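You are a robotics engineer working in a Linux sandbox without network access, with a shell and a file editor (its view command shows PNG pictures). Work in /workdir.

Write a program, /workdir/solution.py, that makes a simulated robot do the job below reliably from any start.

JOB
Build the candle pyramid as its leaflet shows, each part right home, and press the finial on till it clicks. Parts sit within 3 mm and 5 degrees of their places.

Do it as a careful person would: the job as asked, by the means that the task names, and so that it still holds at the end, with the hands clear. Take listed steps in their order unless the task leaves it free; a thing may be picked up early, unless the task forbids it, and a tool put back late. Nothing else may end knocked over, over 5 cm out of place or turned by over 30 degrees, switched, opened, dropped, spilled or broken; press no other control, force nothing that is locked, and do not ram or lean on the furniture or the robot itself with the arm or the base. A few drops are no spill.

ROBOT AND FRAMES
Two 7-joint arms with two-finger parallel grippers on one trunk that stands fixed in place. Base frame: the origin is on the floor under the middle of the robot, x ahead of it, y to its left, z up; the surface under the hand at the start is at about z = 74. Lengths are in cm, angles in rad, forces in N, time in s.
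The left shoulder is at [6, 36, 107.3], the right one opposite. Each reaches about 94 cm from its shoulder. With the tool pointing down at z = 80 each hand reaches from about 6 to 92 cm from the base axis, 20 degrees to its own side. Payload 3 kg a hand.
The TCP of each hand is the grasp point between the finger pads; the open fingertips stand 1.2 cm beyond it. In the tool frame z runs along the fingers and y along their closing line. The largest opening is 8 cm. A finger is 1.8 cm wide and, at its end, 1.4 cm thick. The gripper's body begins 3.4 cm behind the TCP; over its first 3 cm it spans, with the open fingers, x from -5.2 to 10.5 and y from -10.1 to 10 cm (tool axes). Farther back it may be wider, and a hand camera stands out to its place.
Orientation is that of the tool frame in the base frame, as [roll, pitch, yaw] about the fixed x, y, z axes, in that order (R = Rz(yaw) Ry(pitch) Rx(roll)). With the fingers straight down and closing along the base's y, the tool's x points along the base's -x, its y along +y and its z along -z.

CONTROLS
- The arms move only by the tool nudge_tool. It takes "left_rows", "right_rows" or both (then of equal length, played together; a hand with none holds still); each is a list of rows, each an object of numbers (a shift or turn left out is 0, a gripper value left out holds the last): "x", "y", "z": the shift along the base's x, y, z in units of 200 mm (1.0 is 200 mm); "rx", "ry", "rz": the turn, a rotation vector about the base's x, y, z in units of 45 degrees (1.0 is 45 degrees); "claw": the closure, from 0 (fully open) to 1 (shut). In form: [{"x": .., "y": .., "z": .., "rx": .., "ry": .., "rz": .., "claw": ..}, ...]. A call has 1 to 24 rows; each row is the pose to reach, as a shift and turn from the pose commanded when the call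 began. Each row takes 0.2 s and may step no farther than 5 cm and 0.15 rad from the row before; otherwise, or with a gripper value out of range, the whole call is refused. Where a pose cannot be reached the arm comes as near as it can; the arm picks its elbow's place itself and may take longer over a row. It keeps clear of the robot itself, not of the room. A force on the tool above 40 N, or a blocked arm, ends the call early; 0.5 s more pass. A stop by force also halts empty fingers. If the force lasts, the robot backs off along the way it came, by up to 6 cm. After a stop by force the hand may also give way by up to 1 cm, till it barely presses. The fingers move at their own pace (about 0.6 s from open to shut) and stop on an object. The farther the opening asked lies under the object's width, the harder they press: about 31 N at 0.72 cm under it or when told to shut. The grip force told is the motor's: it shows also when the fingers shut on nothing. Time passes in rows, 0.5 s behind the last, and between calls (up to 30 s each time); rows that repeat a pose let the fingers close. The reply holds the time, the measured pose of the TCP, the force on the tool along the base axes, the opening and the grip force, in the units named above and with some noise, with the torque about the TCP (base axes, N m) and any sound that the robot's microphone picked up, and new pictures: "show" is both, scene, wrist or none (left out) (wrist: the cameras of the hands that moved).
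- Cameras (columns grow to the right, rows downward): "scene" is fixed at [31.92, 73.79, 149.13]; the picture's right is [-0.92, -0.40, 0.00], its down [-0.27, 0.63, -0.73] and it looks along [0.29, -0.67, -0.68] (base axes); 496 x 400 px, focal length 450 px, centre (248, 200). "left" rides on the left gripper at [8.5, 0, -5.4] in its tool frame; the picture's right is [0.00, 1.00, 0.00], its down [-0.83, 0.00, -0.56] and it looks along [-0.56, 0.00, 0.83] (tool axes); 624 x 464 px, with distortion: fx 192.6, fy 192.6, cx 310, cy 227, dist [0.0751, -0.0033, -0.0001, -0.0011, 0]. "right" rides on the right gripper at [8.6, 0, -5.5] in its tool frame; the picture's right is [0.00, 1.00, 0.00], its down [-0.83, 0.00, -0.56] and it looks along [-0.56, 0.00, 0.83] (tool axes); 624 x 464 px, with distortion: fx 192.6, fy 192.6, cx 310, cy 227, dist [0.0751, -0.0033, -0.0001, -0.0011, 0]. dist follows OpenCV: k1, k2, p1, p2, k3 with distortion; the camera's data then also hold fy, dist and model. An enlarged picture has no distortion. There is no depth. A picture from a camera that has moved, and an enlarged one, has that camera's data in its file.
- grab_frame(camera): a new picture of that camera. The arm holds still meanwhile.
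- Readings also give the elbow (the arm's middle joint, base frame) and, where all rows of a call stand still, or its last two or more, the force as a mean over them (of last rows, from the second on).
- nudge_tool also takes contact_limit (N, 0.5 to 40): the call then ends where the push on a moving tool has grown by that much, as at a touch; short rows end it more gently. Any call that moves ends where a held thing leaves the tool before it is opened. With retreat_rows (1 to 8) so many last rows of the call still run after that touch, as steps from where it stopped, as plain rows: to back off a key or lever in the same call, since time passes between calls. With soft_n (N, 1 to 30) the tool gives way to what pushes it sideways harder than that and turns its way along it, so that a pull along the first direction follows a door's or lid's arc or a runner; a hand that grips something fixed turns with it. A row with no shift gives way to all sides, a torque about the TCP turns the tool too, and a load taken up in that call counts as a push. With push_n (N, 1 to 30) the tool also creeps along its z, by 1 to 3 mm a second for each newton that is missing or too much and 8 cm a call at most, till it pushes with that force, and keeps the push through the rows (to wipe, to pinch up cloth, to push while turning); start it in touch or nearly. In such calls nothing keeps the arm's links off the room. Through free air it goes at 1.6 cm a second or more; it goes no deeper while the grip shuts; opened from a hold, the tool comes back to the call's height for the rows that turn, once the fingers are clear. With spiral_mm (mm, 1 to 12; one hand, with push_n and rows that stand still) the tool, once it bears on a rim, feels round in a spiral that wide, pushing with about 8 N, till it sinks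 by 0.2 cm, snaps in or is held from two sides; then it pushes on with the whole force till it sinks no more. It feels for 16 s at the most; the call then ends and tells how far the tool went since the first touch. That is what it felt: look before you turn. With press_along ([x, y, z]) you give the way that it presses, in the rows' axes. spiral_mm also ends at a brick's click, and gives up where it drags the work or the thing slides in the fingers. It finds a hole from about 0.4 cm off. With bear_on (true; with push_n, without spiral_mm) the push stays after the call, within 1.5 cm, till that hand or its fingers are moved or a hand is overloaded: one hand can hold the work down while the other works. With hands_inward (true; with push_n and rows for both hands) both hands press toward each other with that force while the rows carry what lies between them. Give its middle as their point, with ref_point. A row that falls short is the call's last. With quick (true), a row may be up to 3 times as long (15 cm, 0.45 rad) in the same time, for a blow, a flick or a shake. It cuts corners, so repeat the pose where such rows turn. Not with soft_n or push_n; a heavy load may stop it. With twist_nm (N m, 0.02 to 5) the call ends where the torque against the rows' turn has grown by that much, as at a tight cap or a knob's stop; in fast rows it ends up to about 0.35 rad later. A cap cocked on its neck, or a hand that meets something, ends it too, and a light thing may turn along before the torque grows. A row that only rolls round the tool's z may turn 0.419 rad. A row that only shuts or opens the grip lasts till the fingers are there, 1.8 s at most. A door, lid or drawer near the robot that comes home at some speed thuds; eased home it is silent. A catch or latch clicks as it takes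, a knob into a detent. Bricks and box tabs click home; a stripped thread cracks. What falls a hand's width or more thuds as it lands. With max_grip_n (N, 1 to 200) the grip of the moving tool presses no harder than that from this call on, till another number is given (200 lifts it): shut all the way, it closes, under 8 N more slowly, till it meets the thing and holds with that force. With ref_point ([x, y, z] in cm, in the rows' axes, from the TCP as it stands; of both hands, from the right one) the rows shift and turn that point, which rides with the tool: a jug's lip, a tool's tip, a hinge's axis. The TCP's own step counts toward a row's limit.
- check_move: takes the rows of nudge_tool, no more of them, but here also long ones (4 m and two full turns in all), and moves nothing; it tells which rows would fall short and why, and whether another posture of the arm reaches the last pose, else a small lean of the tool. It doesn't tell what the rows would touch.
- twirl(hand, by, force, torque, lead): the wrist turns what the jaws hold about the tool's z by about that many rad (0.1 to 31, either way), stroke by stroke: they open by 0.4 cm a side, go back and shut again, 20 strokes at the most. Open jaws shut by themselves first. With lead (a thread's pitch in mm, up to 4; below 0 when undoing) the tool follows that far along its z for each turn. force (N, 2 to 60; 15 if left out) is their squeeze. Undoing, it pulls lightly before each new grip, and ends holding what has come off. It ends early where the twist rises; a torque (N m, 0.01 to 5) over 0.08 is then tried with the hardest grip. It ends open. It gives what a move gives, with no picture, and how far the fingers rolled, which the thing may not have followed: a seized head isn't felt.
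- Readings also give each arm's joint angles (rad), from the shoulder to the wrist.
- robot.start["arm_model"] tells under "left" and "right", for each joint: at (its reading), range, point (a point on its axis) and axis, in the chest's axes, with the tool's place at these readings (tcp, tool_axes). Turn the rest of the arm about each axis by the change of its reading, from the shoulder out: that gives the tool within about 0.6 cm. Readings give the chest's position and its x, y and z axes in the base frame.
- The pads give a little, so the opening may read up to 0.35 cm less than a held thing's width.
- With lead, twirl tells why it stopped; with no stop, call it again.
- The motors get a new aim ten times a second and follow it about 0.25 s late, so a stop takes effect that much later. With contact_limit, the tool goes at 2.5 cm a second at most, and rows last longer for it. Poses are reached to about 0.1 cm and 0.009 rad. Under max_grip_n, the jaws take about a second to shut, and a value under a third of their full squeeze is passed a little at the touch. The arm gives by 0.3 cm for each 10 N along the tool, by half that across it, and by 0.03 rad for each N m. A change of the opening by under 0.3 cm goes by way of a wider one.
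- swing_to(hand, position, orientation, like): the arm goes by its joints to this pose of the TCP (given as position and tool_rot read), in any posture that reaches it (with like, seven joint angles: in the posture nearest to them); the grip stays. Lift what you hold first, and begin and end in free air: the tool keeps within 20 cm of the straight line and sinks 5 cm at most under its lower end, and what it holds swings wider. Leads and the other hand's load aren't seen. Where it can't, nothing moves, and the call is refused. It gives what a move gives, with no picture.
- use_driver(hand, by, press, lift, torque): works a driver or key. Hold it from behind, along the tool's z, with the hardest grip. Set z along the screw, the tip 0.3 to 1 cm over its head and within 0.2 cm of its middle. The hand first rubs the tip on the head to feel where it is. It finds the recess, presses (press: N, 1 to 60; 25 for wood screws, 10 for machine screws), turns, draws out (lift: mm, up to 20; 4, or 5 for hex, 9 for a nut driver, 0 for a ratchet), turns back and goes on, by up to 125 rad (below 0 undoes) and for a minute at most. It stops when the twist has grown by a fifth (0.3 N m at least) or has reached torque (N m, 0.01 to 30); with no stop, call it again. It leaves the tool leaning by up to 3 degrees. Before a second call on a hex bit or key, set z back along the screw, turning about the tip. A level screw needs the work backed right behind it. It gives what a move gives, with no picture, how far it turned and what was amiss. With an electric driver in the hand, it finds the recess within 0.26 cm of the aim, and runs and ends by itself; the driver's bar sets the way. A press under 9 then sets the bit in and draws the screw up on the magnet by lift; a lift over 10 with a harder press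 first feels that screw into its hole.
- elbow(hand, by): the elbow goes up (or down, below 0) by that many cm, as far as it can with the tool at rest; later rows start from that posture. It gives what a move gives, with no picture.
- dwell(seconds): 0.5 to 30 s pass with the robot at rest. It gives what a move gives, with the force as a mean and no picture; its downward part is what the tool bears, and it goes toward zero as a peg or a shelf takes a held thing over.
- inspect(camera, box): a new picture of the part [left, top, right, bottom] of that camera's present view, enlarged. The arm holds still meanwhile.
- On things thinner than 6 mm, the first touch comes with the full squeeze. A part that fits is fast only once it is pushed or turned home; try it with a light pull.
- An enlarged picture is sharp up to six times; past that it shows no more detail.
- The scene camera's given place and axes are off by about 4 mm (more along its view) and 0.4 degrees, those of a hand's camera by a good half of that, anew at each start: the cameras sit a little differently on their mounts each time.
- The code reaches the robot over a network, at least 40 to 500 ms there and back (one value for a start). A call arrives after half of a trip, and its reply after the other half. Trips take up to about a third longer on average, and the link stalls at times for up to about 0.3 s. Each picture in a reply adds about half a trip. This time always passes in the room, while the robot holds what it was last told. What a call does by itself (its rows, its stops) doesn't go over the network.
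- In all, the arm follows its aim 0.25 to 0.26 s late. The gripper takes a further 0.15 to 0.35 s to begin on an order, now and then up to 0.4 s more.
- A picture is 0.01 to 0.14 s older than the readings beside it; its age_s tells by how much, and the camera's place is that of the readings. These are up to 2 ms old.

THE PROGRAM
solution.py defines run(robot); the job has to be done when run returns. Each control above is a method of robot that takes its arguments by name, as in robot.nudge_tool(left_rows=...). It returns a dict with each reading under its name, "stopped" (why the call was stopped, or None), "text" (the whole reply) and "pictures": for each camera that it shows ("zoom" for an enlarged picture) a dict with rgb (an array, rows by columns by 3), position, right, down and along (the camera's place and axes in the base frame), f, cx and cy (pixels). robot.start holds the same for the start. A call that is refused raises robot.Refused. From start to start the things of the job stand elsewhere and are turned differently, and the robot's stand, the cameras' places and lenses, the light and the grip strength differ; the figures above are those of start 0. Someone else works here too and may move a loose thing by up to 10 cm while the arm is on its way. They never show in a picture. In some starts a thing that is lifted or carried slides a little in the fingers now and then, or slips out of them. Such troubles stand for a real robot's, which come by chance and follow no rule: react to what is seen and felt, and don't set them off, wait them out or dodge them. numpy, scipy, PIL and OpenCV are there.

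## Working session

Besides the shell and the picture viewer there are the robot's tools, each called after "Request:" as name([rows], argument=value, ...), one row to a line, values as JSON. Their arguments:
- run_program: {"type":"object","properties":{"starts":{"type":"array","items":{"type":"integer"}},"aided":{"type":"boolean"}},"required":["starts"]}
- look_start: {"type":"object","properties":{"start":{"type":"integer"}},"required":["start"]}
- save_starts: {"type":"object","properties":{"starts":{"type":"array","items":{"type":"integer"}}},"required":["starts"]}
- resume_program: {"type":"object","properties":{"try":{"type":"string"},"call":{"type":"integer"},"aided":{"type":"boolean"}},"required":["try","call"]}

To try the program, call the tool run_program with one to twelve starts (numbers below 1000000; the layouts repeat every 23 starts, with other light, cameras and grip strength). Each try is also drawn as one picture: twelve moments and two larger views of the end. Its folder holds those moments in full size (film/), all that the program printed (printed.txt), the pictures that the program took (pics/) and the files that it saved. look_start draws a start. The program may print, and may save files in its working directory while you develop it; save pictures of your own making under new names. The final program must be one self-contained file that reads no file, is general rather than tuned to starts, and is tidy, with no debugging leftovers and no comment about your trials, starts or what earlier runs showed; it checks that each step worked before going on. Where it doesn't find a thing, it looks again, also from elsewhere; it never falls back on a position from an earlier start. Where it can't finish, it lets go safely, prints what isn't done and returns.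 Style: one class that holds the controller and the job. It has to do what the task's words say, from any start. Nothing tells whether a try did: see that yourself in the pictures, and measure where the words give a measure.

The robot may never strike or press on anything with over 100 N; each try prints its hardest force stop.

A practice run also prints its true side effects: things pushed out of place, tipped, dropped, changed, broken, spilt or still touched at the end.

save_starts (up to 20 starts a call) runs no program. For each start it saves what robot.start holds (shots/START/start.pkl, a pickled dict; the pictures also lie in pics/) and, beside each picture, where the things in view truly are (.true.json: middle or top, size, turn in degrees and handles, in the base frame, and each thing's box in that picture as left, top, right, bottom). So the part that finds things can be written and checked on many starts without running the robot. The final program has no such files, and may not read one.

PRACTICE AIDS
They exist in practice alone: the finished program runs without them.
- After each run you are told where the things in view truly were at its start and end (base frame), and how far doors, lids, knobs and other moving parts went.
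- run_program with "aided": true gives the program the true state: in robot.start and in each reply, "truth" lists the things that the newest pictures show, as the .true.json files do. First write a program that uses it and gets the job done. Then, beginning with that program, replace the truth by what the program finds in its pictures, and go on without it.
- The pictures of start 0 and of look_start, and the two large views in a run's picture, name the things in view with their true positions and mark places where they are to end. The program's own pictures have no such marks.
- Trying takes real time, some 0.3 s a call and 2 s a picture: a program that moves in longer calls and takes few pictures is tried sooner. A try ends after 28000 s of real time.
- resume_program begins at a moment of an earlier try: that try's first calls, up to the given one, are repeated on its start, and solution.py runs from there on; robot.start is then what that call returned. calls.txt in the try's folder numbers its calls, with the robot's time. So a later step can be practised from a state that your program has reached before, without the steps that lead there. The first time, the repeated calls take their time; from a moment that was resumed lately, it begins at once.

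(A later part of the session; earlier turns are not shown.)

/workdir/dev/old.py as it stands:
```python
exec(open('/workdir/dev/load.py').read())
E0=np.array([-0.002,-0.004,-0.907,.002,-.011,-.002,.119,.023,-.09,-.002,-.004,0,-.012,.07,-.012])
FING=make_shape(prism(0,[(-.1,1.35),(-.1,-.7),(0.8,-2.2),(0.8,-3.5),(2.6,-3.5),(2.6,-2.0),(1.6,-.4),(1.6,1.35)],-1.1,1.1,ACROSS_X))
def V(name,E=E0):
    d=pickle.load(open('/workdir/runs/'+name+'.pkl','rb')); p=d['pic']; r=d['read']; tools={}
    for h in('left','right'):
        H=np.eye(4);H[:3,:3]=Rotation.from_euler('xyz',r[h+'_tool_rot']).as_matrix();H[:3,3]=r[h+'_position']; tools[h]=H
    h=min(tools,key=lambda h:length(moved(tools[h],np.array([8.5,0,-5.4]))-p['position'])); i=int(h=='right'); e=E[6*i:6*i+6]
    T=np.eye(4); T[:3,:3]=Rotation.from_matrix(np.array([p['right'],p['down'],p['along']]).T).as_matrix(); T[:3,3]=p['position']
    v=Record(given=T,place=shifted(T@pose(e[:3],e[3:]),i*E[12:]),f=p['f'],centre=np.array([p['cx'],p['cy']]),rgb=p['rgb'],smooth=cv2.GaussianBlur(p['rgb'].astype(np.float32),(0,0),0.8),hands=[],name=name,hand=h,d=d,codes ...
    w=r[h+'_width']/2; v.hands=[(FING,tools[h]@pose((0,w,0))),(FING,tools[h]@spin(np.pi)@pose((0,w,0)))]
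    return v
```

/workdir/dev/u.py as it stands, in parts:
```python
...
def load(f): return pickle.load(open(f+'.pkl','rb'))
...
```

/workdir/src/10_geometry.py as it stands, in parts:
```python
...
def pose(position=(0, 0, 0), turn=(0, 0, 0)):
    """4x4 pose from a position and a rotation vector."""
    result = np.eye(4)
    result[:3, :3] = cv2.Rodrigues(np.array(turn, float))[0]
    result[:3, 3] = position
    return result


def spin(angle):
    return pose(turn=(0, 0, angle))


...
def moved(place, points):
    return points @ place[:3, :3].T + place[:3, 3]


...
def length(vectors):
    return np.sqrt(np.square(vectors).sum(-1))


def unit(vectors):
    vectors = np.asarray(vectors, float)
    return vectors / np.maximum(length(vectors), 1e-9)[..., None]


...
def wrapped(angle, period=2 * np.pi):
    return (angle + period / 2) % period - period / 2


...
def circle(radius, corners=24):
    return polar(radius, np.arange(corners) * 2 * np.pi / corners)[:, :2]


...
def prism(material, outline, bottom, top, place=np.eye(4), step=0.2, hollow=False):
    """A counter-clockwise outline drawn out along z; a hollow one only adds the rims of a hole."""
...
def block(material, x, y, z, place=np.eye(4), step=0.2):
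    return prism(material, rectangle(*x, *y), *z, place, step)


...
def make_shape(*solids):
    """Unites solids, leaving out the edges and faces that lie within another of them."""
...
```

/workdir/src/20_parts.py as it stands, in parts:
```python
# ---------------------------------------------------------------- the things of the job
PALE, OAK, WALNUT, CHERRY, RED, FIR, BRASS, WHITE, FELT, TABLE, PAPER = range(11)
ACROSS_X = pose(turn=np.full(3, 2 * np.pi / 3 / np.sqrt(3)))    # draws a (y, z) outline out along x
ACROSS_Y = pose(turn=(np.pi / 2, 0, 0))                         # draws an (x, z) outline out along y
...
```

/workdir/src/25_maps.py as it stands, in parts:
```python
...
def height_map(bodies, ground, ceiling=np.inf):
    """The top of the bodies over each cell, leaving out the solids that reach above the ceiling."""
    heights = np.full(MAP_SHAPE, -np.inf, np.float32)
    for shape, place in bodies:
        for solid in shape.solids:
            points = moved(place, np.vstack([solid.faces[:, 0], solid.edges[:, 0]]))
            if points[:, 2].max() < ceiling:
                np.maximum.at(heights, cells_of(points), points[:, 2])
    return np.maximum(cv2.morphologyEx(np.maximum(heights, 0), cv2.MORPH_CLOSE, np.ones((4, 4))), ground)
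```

View /tmp/a.png

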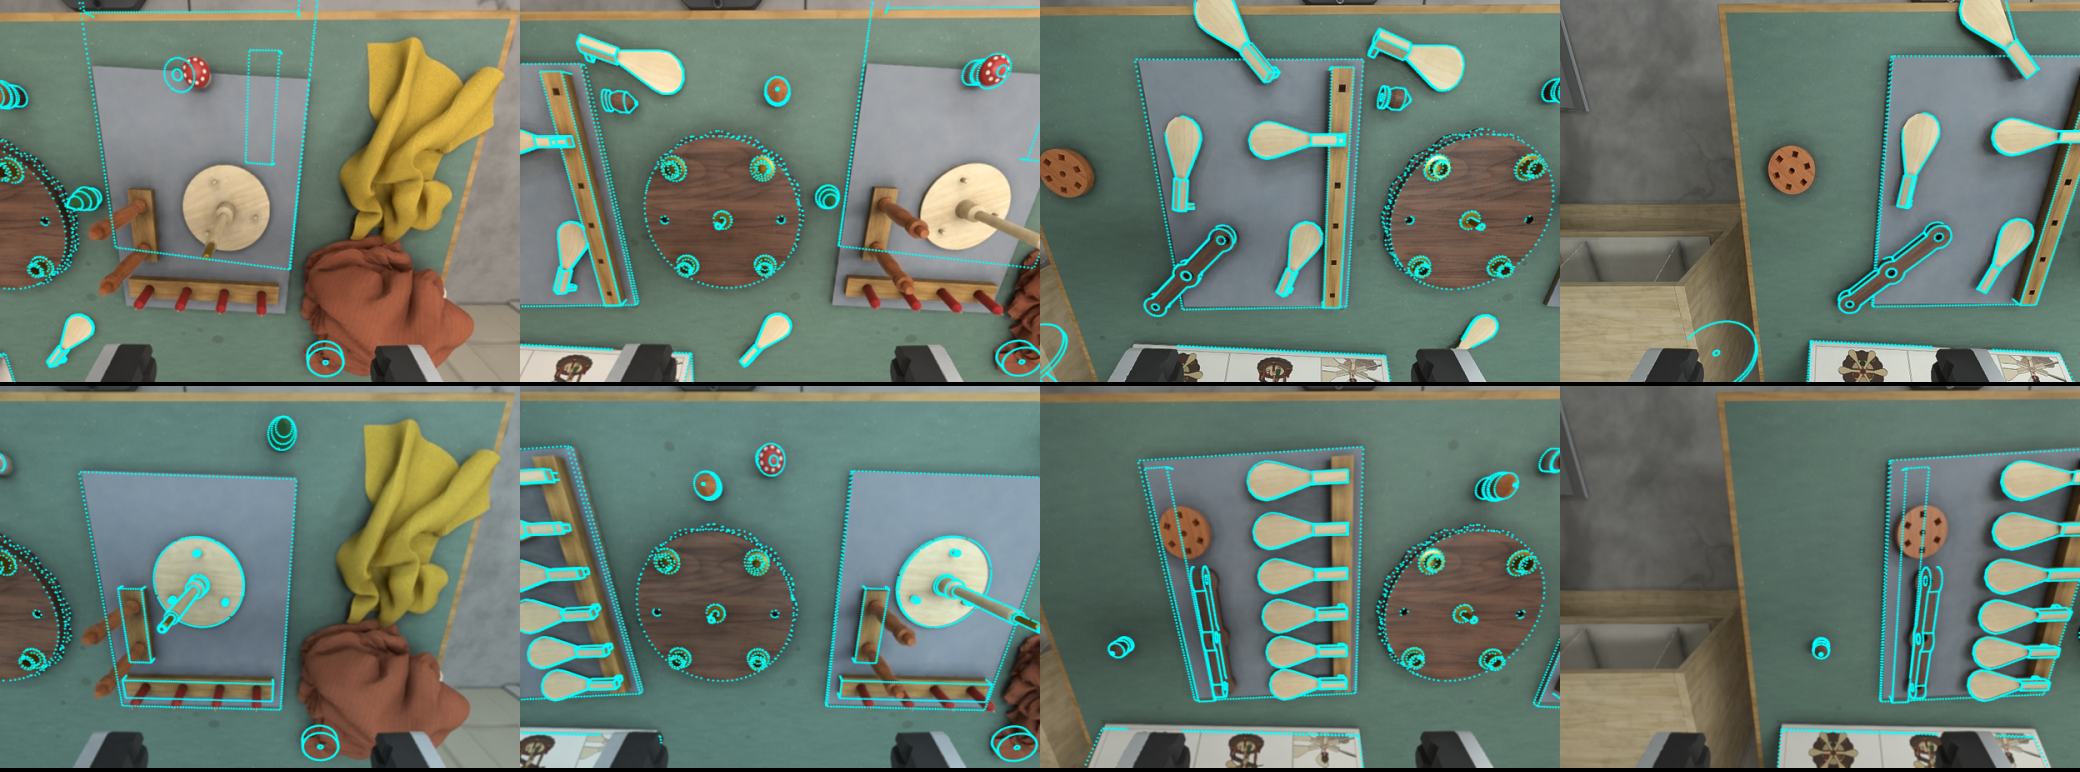

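```bash
cd /workdir && df -h . | tail -1; ls runs/012_start0/pics | head -5
cat > src/50_arms.py <<'E'
# ---------------------------------------------------------------- the hands and the arms
FINGER = make_shape(prism(STEEL, [(0, 1.2), (0, -.5), (.9, -2.2), (.9, -3.4), (2.5, -3.4), (2.5, -2.2), (1.5, -.5),
                                  (1.5, 1.2)], -.9, .9, ACROSS_X, .33))
PALM = make_shape(
    prism(STEEL, [(-1.8, -3.4), (-2.3, -10.5), (2.3, -10.5), (1.8, -3.4)], -10.3, 10.3, ACROSS_Y, .6),
    prism(STEEL, [(-1.8, -3.5), (-3.2, -9), (-3.2, -11.3), (3.2, -11.3), (3.2, -9), (1.8, -3.5)], -6, 6, ACROSS_Y, .6))
FITTINGS = make_shape(
    block(STEEL, (-5.2, -2), (-1.7, 1.7), (-8.2, -4.4), step=.6),
    prism(STEEL, [(2.5, -9), (2.5, -10.5), (8, -9.2), (11.1, -6.9), (9.2, -4.8), (7.3, -6.1)], -1.3, 1.3, ACROSS_Y, .6),
    prism(STEEL, circle(4.6, 16), -16, -11.2, step=.8), prism(STEEL, circle(5.5, 16), -26, -16, step=1.5),
    block(STEEL, (-2.5, 2.5), (3, 9.5), (-15.5, -11), step=1))
HAND_BALLS = np.array([(0, 0, -2), (0, -5, -7), (0, 5, -7), (6, 0, -7), (0, 0, -15), (0, 0, -23)], float)
BALL = 7.0          # radius of the balls that stand for a hand and its arm
FULL_OPENING = 8.0


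def skin(shape, spacing):
    """Points about that far apart on a shape's surface, those on its creases first."""
    points = np.vstack([shape.edges[shape.crease > 0, 0], shape.faces[:, 0]])
    return points[np.unique(np.floor(points / spacing), axis=0, return_index=True)[1]].astype(np.float32)


FINGER_SKIN = np.vstack([FINGER.hull, skin(FINGER, 0.6)])
BODY_SKIN = np.vstack([PALM.hull, FITTINGS.hull, skin(PALM, 1.2), skin(FITTINGS, 1.2)])


def finger_places(opening):
    return [spin(angle) @ pose((0, opening / 2, 0)) for angle in (0, np.pi)]


def finger_skin(opening):
    return np.vstack([moved(place, FINGER_SKIN) for place in finger_places(opening)])


def hand_bodies(tool, opening):
    return [(FINGER, tool @ place) for place in finger_places(opening - 0.1)] + [(PALM, tool), (FITTINGS, tool)]


def pointing(position, yaw=0.0, tilt=0.0):
    """A tool pose with the fingers down, tilted ahead (camera low) and then turned about the vertical."""
    return pose(position, (0, 0, yaw)) @ pose(turn=(0, np.pi - tilt, 0))


def frame(position, axes):
    place = pose(position)
    place[:3, :3] = Rotation.from_matrix(np.transpose(axes)).as_matrix()
    return place


def make_arm(name, start):
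    """An arm's kinematic model in the base frame; its readings and calibration are added later."""
    model, chest = start['arm_model'][name], frame(start['chest position'], start['chest axes'])
    axes, (low, high) = unit(model['axis']) @ chest[:3, :3].T, np.transpose(model['range'])
    return Record(name=name, side=1 if name == 'left' else -1, at=np.array(model['at']), axes=axes,
                  points=moved(chest, np.array(model['point'])), crosses=np.cross(np.eye(3), axes[:, None]),
                  home=chest @ frame(model['tcp'], model['tool_axes']),
                  low=np.maximum(low + 0.08, [-9, -9, -9, 0.3, -2.3, 0.2, -9]),
                  high=np.minimum(high - 0.08, [9, 9, 9, 9, 2.3, 9, 9]))


def arm_chain(arm, joints):
    """The tool's poses, and each joint's points and axes, for rows of joint angles."""
    turn, shift = np.tile(np.eye(3), (len(joints), 1, 1)), 0
    points, axes = np.empty((2, len(joints), 7, 3))
    for k, angle in enumerate((joints - arm.at).T[..., None, None]):
        points[:, k], axes[:, k] = turn @ arm.points[k] + shift, turn @ arm.axes[k]
        cross = arm.crosses[k]
        turn = turn @ (np.eye(3) + np.sin(angle) * cross + (1 - np.cos(angle)) * (cross @ cross))
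        shift = points[:, k] - turn @ arm.points[k]
    tools = np.tile(np.eye(4), (len(joints), 1, 1))
    tools[:, :3, :3], tools[:, :3, 3] = turn, shift
    return tools @ arm.home, points, axes


def arm_balls(arm, joints):
    """Centres of the balls that cover the forearm and the wrist."""
    _, points, axes = arm_chain(arm, joints)
    elbow, wrist, across = points[:, 3], points[:, 5], axes[:, 5]
    return np.stack([wrist + 4 * across, wrist - 4 * across,
                     *[wrist + share * (elbow - wrist) for share in (0.25, 0.5, 0.75, 1)]], 1)


def spread_over(tools, points):
    """Points given in the tool frame, for each of the tool poses."""
    return points @ tools[:, :3, :3].transpose(0, 2, 1) + tools[:, None, :3, 3]


def solve_arm(arm, targets):
    """Joint angles with the elbow up for each tool pose, and their strain (infinite where out of reach)."""
    joints = np.tile(arm.at * [1, 1, 0, 1, 0, 1, 1], (len(targets), 1))
    middle, ease = (arm.low + arm.high) / 2, np.array([1, 1, .6, 1, 1, 1, 3])
    for attempt in range(16):
        tools, points, axes = arm_chain(arm, joints)
        twist = np.cross(tools[:, :3, :3], targets[:, :3, :3], axis=1).sum(2)
        error = np.c_[(targets[:, :3, 3] - tools[:, :3, 3]) / 40, twist / 2]
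        if attempt == 0:
            match = (tools[:, :3, :2] * targets[:, :3, :2]).sum((1, 2))
            joints[:, 6] += np.arctan2((twist * axes[:, 6]).sum(1), match)
            continue
        rates = np.concatenate([np.cross(axes, tools[:, None, :3, 3] - points) / 40, axes], 2)
        pull = -joints * [0, 0, .15, 0, .1, 0, 0] * (attempt < 12)
        eased = rates * ease[:, None]
        wanted = error - np.einsum('njk,nj->nk', rates, pull)
        step = pull + (eased @ np.linalg.solve(rates.transpose(0, 2, 1) @ eased + 0.004 * np.eye(6),
                                               wanted[..., None]))[..., 0]
        joints += step / np.maximum(1, np.abs(step).max(1, keepdims=True) / 0.5)
        joints[:, :6] = np.clip(joints[:, :6], arm.low[:6], arm.high[:6])
    joints[:, 6] = middle[6] + wrapped(joints[:, 6] - middle[6])
    margin = np.minimum(joints - arm.low, arm.high - joints)
    crossed = np.maximum(0, -arm.side * points[:, 5, 1] - 8)
    strain = np.square(np.maximum(0, 1 - margin / 0.4)).sum(1) + 0.2 * joints[:, 4] ** 2 + (crossed / 14) ** 2
    return joints, np.where((length(error) < 0.004) & (margin.min(1) >= 0) & (crossed < 28), strain, np.inf)
E
sed -i 's/^PALE, OAK, WALNUT, CHERRY, RED, FIR, BRASS, WHITE, FELT, TABLE, PAPER = range(11)/PALE, OAK, WALNUT, CHERRY, RED, FIR, BRASS, WHITE, FELT, TABLE, PAPER, STEEL = range(12)/' src/20_parts.py
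sed -i 's/np.ones((4, 4))/np.ones((5, 5))/' src/25_maps.py
cat > /tmp/m.py <<'E'
exec(open('/workdir/dev/load.py').read())
print(len(FINGER_SKIN),len(BODY_SKIN))
st=pickle.load(open('shots/0/start.pkl','rb')); arms={h:make_arm(h,st) for h in('left','right')}
T={'left':[],'right':[]};Q={'left':[],'right':[]}
for f in sorted(glob.glob('runs/009_start0/*.pkl')+glob.glob('runs/011_start0/*.pkl')+glob.glob('runs/012_start0/*.pkl')):
    r=pickle.load(open(f,'rb'))['read']
    for h in T:
        H=np.eye(4);H[:3,:3]=Rotation.from_euler('xyz',r[h+'_tool_rot']).as_matrix();H[:3,3]=r[h+'_position']
        if not T[h] or abs(T[h][-1]-H).max()>.5: T[h].append(H);Q[h].append(r[h+'_joint angles'])
for h,a in arms.items():
    t=np.array(T[h]);q=np.array(Q[h]); f=arm_chain(a,q)[0]; print('fk err',length((f-t)[:,:3,3]).max())
    j,s=solve_arm(a,t); b=length(arm_balls(a,j)-arm_balls(a,q))
    for i in range(0,len(t),2): print(t[i,:3,3].round(0),q[i],j[i],'%.2f'%s[i],b[i,[0,3,5]].round(0))
    t0=time.process_time(); j,s=solve_arm(a,np.tile(t,(40,1,1))); print(len(j),time.process_time()-t0,np.isinf(s).mean())
E
python /tmp/m.py
```

```text
/dev/vda        252G  1.9G   80G   3% /
000_left.json
000_left.png
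000_right.json
000_right.png
000_scene.json
128 895
fk err 0.12925930920919013
[67. 10. 88.] [0.29 0.73 0.11 1.45 0.04 1.24 0.36] [0.35 0.73 0.04 1.45 0.09 1.24 0.34] 0.00 [0. 1. 1.]
[66. 10. 90.] [ 0.32  0.65  0.19  1.55 -0.34  1.2  -0.56] [ 0.47  0.64 -0.    1.55 -0.22  1.18 -0.63] 0.01 [1. 1. 2.]
[68. 13. 89.] [-0.04  0.6   0.44  1.76 -0.33  0.86 -1.65] [ 0.34  0.55  0.01  1.76 -0.01  0.83 -1.84] 0.00 [2. 4. 6.]
[58. 15. 98.] [ 0.25  0.15  0.13  2.13 -0.04  0.86 -0.2 ] [ 0.36  0.15  0.02  2.13 -0.01  0.86 -0.21] 0.00 [0. 0. 1.]
[ 50.  15. 100.] [ 0.2  -0.09  0.24  2.37  0.03  0.85  0.43] [ 0.42 -0.08  0.03  2.37  0.    0.85  0.45] 0.00 [0. 0. 1.]
[ 50.  15. 100.] [ 0.2  -0.09  0.24  2.37  0.03  0.85  0.43] [ 0.42 -0.08  0.03  2.37  0.    0.85  0.45] 0.00 [0. 0. 1.]
[ 50.  15. 100.] [ 0.34 -0.09  0.11  2.37  0.01  0.85 -2.71] [ 0.42 -0.09  0.03  2.37  0.    0.85 -2.7 ] 0.00 [0. 0. 0.]
[49. 17. 90.] [0.27 0.09 0.13 2.45 0.04 0.69 0.38] [0.38 0.09 0.03 2.45 0.05 0.69 0.36] 0.00 [0. 0. 0.]
[43. 23. 86.] [ 2.15  0.97 -1.49  2.81  2.04  0.89 -1.58] [ 0.63  0.05 -0.14  2.64  2.27  0.2  -2.37] inf [ 7. 17. 30.]
[52. 14. 87.] [ 2.09  1.42 -1.38  2.5   2.12  0.92 -0.93] [ 0.26  0.27  0.06  2.3  -2.3   0.2   2.34] inf [19. 30. 44.]
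[ 52.  12. 108.] [ 2.41  0.26 -2.22  2.34  1.26  1.18 -2.04] [ 0.34 -0.15 -0.07  2.36  1.1   1.   -1.97] 0.24 [1. 3. 7.]
[52. 14. 87.] [ 2.09  1.42 -1.38  2.5   2.12  0.92 -0.93] [ 0.26  0.27  0.06  2.3  -2.3   0.2   2.34] inf [19. 30. 44.]
[ 59.  38. 104.] [ 1.26  1.04 -1.71  1.94  0.91  1.66 -0.69] [ 0.01  0.08 -0.04  2.01 -0.    1.25 -0.03] 0.00 [ 6. 16. 28.]
[ 52.  12. 108.] [ 2.03  0.75 -1.81  2.1   0.75  1.34 -0.07] [ 0.44 -0.09  0.04  2.15  0.01  1.08  0.47] 0.00 [ 5. 13. 22.]
[ 52.  12. 108.] [ 2.03  0.75 -1.81  2.1   0.75  1.34 -0.07] [ 0.44 -0.09  0.04  2.15  0.01  1.08  0.47] 0.00 [ 5. 13. 22.]
[47. 40. 90.] [ 1.56  0.91 -1.61  2.53  1.04  1.13 -0.83] [-0.05 -0.06 -0.05  2.62 -0.02  0.69 -0.08] 0.02 [ 7. 17. 28.]
[41. 45. 87.] [ 1.45  1.   -1.63  2.85  1.82  1.28 -2.15] [ 0.18 -0.1  -0.42  2.84  1.43  0.32 -2.2 ] 1.38 [ 1. 16. 32.]
[ 52.  12. 108.] [ 1.76 -0.99 -1.39  2.47 -0.06  0.52 -1.24] [ 0.31 -0.13 -0.08  2.36  1.2   1.06 -2.06] 0.29 [ 8. 18. 29.]
[60. 24. 92.] [ 1.48  1.31 -1.57  2.02  1.28  1.54 -0.53] [ 0.22  0.26 -0.    2.13  0.03  0.85  0.2 ] 0.00 [ 7. 19. 33.]
[54. 30. 87.] [ 1.69  1.43 -1.51  2.59  2.05  1.4  -1.58] [ 0.22  0.16  0.01  2.51  1.54  0.2  -1.87] inf [ 3. 20. 40.]
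[48. 33. 94.] [ 2.09  0.9  -1.61  2.77  1.67  0.41 -0.62] [-0.19 -0.21  0.13  2.77 -1.55  0.2   1.76] inf [18. 22. 28.]
[48. 33. 94.] [ 2.09  0.9  -1.61  2.77  1.67  0.41 -0.62] [-0.19 -0.21  0.13  2.77 -1.55  0.2   1.76] inf [18. 22. 28.]
[ 47.  10. 101.] [ 0.13 -0.22  0.46  2.53 -0.13  0.56  0.69] [ 0.49 -0.2   0.1   2.53 -0.26  0.57  0.79] 0.02 [1. 2. 2.]
[ 48.  10. 102.] [-1.24  0.64  1.9   2.46 -1.08  0.93  1.33] [ 0.47 -0.2   0.11  2.54 -0.3   0.54  0.81] 0.04 [ 5. 12. 20.]
[ 50.  36. 106.] [-1.81  0.91  2.    2.4  -0.85  1.32  0.64] [ 0.04 -0.32 -0.04  2.47 -0.01  0.97 -0.  ] 0.00 [ 6. 16. 26.]
[51. 18. 99.] [-1.4   0.86  1.83  2.6  -1.66  0.95  1.52] [ 0.09 -0.19  0.21  2.66 -1.    0.2   1.27] inf [ 2. 14. 27.]
[59. 16. 84.] [-0.83  1.16  1.31  2.05 -1.31  1.15  0.41] [ 0.35  0.42  0.02  2.15 -0.01  0.56 -0.33] 0.01 [ 7. 17. 29.]
[ 50.  36. 105.] [-1.91  0.76  2.05  2.42 -0.72  1.21  0.55] [ 0.04 -0.33 -0.04  2.47 -0.01  0.97 -0.01] 0.00 [ 5. 13. 21.]
[66.  2. 89.] [-0.26  0.97  1.03  1.58 -0.92  1.14  1.86] [ 0.5   0.63  0.03  1.64 -0.06  0.88  1.41] 0.00 [ 4. 10. 16.]
[ 52.  20. 112.] [ 0.27 -0.24 -0.2   2.35  0.95  1.17 -1.96] [ 0.18 -0.24 -0.12  2.34  0.97  1.19 -1.97] 0.19 [0. 0. 1.]
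[ 52.  20. 112.] [ 0.27 -0.24 -0.2   2.35  0.95  1.17 -1.96] [ 0.18 -0.24 -0.12  2.34  0.97  1.19 -1.97] 0.19 [0. 0. 1.]
[ 50.  36. 105.] [-1.92  0.76  2.05  2.42 -0.72  1.21  0.55] [ 0.04 -0.32 -0.04  2.47 -0.01  0.97 -0.01] 0.00 [ 5. 13. 21.]
2560 0.17269159299999992 0.1875
fk err 0.21089762670888082
[ 50. -35. 108.] [ 0.04 -0.33 -0.01  2.4  -0.01  1.07  0.03] [ 0.03 -0.33 -0.01  2.4  -0.    1.07  0.03] 0.00 [0. 0. 0.]
[59. 10. 88.] [ 0.75  0.61 -0.01  1.78 -0.37  0.55  1.03] [ 0.74  0.61 -0.    1.78 -0.38  0.55  1.04] 0.04 [0. 0. 0.]
[63.  2. 87.] [ 0.06  0.66  0.53  1.92 -0.14  0.34 -0.63] [ 0.4   0.59  0.19  1.91  0.38  0.36 -0.99] 0.39 [3. 5. 6.]
[56.  3. 94.] [ 0.33  0.36  0.34  2.03 -0.23  0.58  0.22] [ 0.58  0.34  0.08  2.04 -0.07  0.57  0.11] 0.01 [1. 2. 3.]
[ 50. -30. 106.] [ 1.46 -0.83 -1.14  2.36 -0.77  1.3   0.73] [ 0.12 -0.29  0.01  2.42  0.    1.01  0.13] 0.00 [ 6. 14. 24.]
[ 71. -38.  88.] [ 0.31  0.59 -0.45  1.82  0.8   0.88 -1.93] [-0.16  0.53  0.08  1.85  0.46  0.74 -1.73] 0.04 [2. 4. 7.]
[ 50. -30. 106.] [ 1.46 -0.83 -1.14  2.36 -0.77  1.3   0.73] [ 0.12 -0.29  0.01  2.42  0.    1.01  0.13] 0.00 [ 6. 14. 24.]
[ 50. -30. 106.] [ 1.46 -0.83 -1.14  2.36 -0.77  1.3   0.73] [ 0.12 -0.29  0.01  2.42  0.    1.01  0.13] 0.00 [ 6. 14. 24.]
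[ 49. -12.  87.] [ 2.13 -0.87 -1.83  2.47 -1.22  0.54 -0.08] [ 0.42  0.15  0.13  2.52  0.82  0.3  -1.52] 0.70 [13. 20. 28.]
[ 60. -41.  91.] [-0.03  0.38 -0.05  1.94 -0.08  1.16 -0.23] [-0.04  0.38 -0.03  1.94 -0.09  1.16 -0.22] 0.00 [0. 0. 0.]
[ 51. -35.  87.] [ 1.44  0.42 -1.15  2.68  0.85  0.06  0.13] [-0.05  0.09 -0.03  2.63 -1.22  0.21  1.7 ] 1.36 [14. 14. 16.]
[ 62. -42. 106.] [ 1.47 -1.19 -1.39  2.19 -1.07  1.05 -0.17] [-0.11 -0.05 -0.06  2.25  0.53  0.71 -1.23] 0.06 [10. 21. 34.]
[ 52.  -8. 105.] [ 1.96 -1.48 -1.5   2.38 -0.96  0.68 -0.62] [ 0.32 -0.06  0.01  2.35  1.26  0.96 -2.08] 0.32 [13. 27. 42.]
[ 54. -30.  98.] [ 2.1   0.22 -2.01  2.45  0.56  0.73 -1.32] [ 0.1  -0.1  -0.01  2.48  0.26  0.65 -1.11] 0.01 [2. 4. 6.]
[ 52.  -8. 105.] [ 1.96 -1.48 -1.5   2.38 -0.96  0.68 -0.62] [ 0.32 -0.06  0.01  2.35  1.26  0.96 -2.09] 0.32 [13. 27. 42.]
[ 72. -13.  92.] [ 0.71  1.02 -0.71  1.02  0.58  1.63 -0.1 ] [0.31 0.9  0.04 1.05 0.01 1.54 0.13] 0.00 [2. 4. 7.]
[ 61. -12.  87.] [ 1.38  0.61 -0.86  2.22  0.9   0.26 -0.15] [ 0.51  0.37 -0.14  2.26 -0.59  0.2   0.95] inf [10. 12. 15.]
[ 54. -23.  89.] [ 1.03  0.17 -0.77  2.46  0.91  0.54 -1.81] [ 0.2   0.12  0.06  2.49  0.72  0.45 -1.69] 0.24 [1. 2. 4.]
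[ 50. -30. 106.] [-1.74  0.76  2.04  2.37 -0.7   1.26  0.68] [ 0.12 -0.3   0.01  2.42  0.01  1.02  0.13] 0.00 [ 5. 13. 22.]
[ 59.   8. 103.] [-0.25  0.67  1.16  1.77 -0.93  0.97  0.95] [ 0.64  0.33  0.07  1.83 -0.22  0.71  0.55] 0.01 [ 4.  8. 14.]
[ 57.   7. 104.] [ 1.25  0.31 -0.57  1.88  0.05  0.73  0.39] [ 0.65  0.27  0.08  1.87 -0.22  0.74  0.57] 0.01 [2. 3. 5.]
[66. 14. 96.] [ 0.21  1.23  1.19  0.87 -1.06  1.52 -0.57] [ 0.66  0.92  0.06  0.93 -0.05  1.29 -0.86] 0.00 [3. 5. 8.]
[ 50. -30. 106.] [-1.74  0.76  2.04  2.37 -0.7   1.26  0.68] [ 0.12 -0.3   0.01  2.42  0.    1.02  0.13] 0.00 [ 5. 13. 22.]
[ 52.  -1. 104.] [ 0.58  0.5   0.33  1.49 -0.62  1.83 -0.59] [ 0.79  0.48  0.07  1.5  -0.53  1.78 -0.65] 0.06 [1. 1. 2.]
[ 45. -35.  88.] [-1.71  0.86  1.59  2.65 -1.17  0.97  0.82] [ 0.03 -0.08 -0.01  2.75 -0.    0.47  0.03] 0.34 [ 7. 17. 27.]
[ 60. -41. 100.] [-1.51  0.74  1.58  2.13 -0.82  1.17  0.46] [-0.08  0.05 -0.02  2.19  0.    0.9  -0.1 ] 0.00 [ 5. 13. 21.]
[ 74. -14.  90.] [ 0.82  0.75 -0.59  1.59  0.4   0.83  0.53] [ 0.34  0.65 -0.    1.6  -0.13  0.79  0.83] 0.00 [3. 6. 8.]
[ 74. -14.  90.] [ 0.68  0.64 -0.42  1.75  0.77  0.58  0.15] [0.2  0.59 0.11 1.79 0.26 0.45 0.45] 0.15 [3. 5. 8.]
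[ 50. -30. 106.] [-1.74  0.76  2.04  2.37 -0.7   1.26  0.68] [ 0.12 -0.3   0.01  2.42  0.    1.02  0.13] 0.00 [ 5. 13. 22.]
[ 50. -30. 106.] [-1.74  0.76  2.04  2.37 -0.7   1.26  0.68] [ 0.12 -0.3   0.01  2.42  0.01  1.02  0.13] 0.00 [ 5. 13. 22.]
[ 48. -14. 110.] [ 0.9  -0.26 -0.38  2.26 -0.11  1.13  0.56] [ 0.42 -0.24  0.06  2.26  0.02  1.12  0.47] 0.00 [1. 2. 4.]
[ 48. -14. 110.] [ 0.58 -0.24 -0.09  2.26 -0.02  1.12  2.07] [ 0.42 -0.24  0.06  2.26  0.02  1.12  2.04] inf [0. 1. 1.]
[66.  6. 96.] [ 1.    0.77 -0.55  1.33  0.41  1.15  1.98] [ 0.57  0.69  0.06  1.35 -0.04  1.1   2.2 ] inf [2. 5. 7.]
[ 48. -14. 110.] [ 0.9  -0.26 -0.38  2.26 -0.11  1.13  0.56] [ 0.42 -0.24  0.06  2.26  0.02  1.12  0.47] 0.00 [1. 2. 4.]
[ 48. -14. 110.] [ 0.58 -0.24 -0.09  2.26 -0.02  1.12  2.07] [ 0.42 -0.24  0.06  2.26  0.02  1.12  2.04] inf [0. 1. 1.]
2800 0.180955207 0.08571428571428572
```

```bash
cd /workdir && ls -la . src dev && wc -l src/*.py
```

```text
.:
total 52
drwxr-xr-x  8 agent agent 4096 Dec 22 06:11 .
drwxr-xr-x 22 root  root  4096 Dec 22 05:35 ..
drwxr-xr-x  2 agent agent 4096 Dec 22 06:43 dev
drwxr-xr-x  2 agent agent 4096 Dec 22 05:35 pics
drwxr-xr-x 23 agent agent 4096 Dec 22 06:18 runs
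drwxr-xr-x 29 agent agent 4096 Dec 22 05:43 shots
-rw-r--r--  1 agent agent 9196 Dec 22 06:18 solution.py
drwxr-xr-x  2 agent agent 4096 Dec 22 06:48 src
drwxr-xr-x  3 agent agent 4096 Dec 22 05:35 start0

dev:
total 56
drwxr-xr-x 2 agent agent 4096 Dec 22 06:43 .
drwxr-xr-x 8 agent agent 4096 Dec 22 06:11 ..
-rw-r--r-- 1 agent agent 3432 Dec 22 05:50 base.py
-rw-r--r-- 1 agent agent  901 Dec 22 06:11 cal0.py
-rw-r--r-- 1 agent agent 5764 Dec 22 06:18 exp_assembly.py
-rw-r--r-- 1 agent agent 1370 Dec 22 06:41 load.py
-rw-r--r-- 1 agent agent 3917 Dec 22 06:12 mfit.py
-rw-r--r-- 1 agent agent  515 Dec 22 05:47 mosaic.py
-rw-r--r-- 1 agent agent 1148 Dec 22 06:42 old.py
-rw-r--r-- 1 agent agent  907 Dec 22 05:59 ortho.py
-rw-r--r-- 1 agent agent 2044 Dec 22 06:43 t_search.py
-rw-r--r-- 1 agent agent  640 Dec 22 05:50 tile.py
-rw-r--r-- 1 agent agent  428 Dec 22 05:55 u.py

src:
total 64
drwxr-xr-x 2 agent agent  4096 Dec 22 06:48 .
drwxr-xr-x 8 agent agent  4096 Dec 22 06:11 ..
-rw-r--r-- 1 agent agent   236 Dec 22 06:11 00_head.py
-rw-r--r-- 1 agent agent 11263 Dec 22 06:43 10_geometry.py
-rw-r--r-- 1 agent agent  6098 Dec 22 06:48 20_parts.py
-rw-r--r-- 1 agent agent  1282 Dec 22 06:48 25_maps.py
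-rw-r--r-- 1 agent agent  5492 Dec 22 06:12 30_edges.py
-rw-r--r-- 1 agent agent 11124 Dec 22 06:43 40_search.py
-rw-r--r-- 1 agent agent  6022 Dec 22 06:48 50_arms.py
    9 src/00_head.py
  248 src/10_geometry.py
  100 src/20_parts.py
   28 src/25_maps.py
  104 src/30_edges.py
  202 src/40_search.py
  112 src/50_arms.py
  803 total
```

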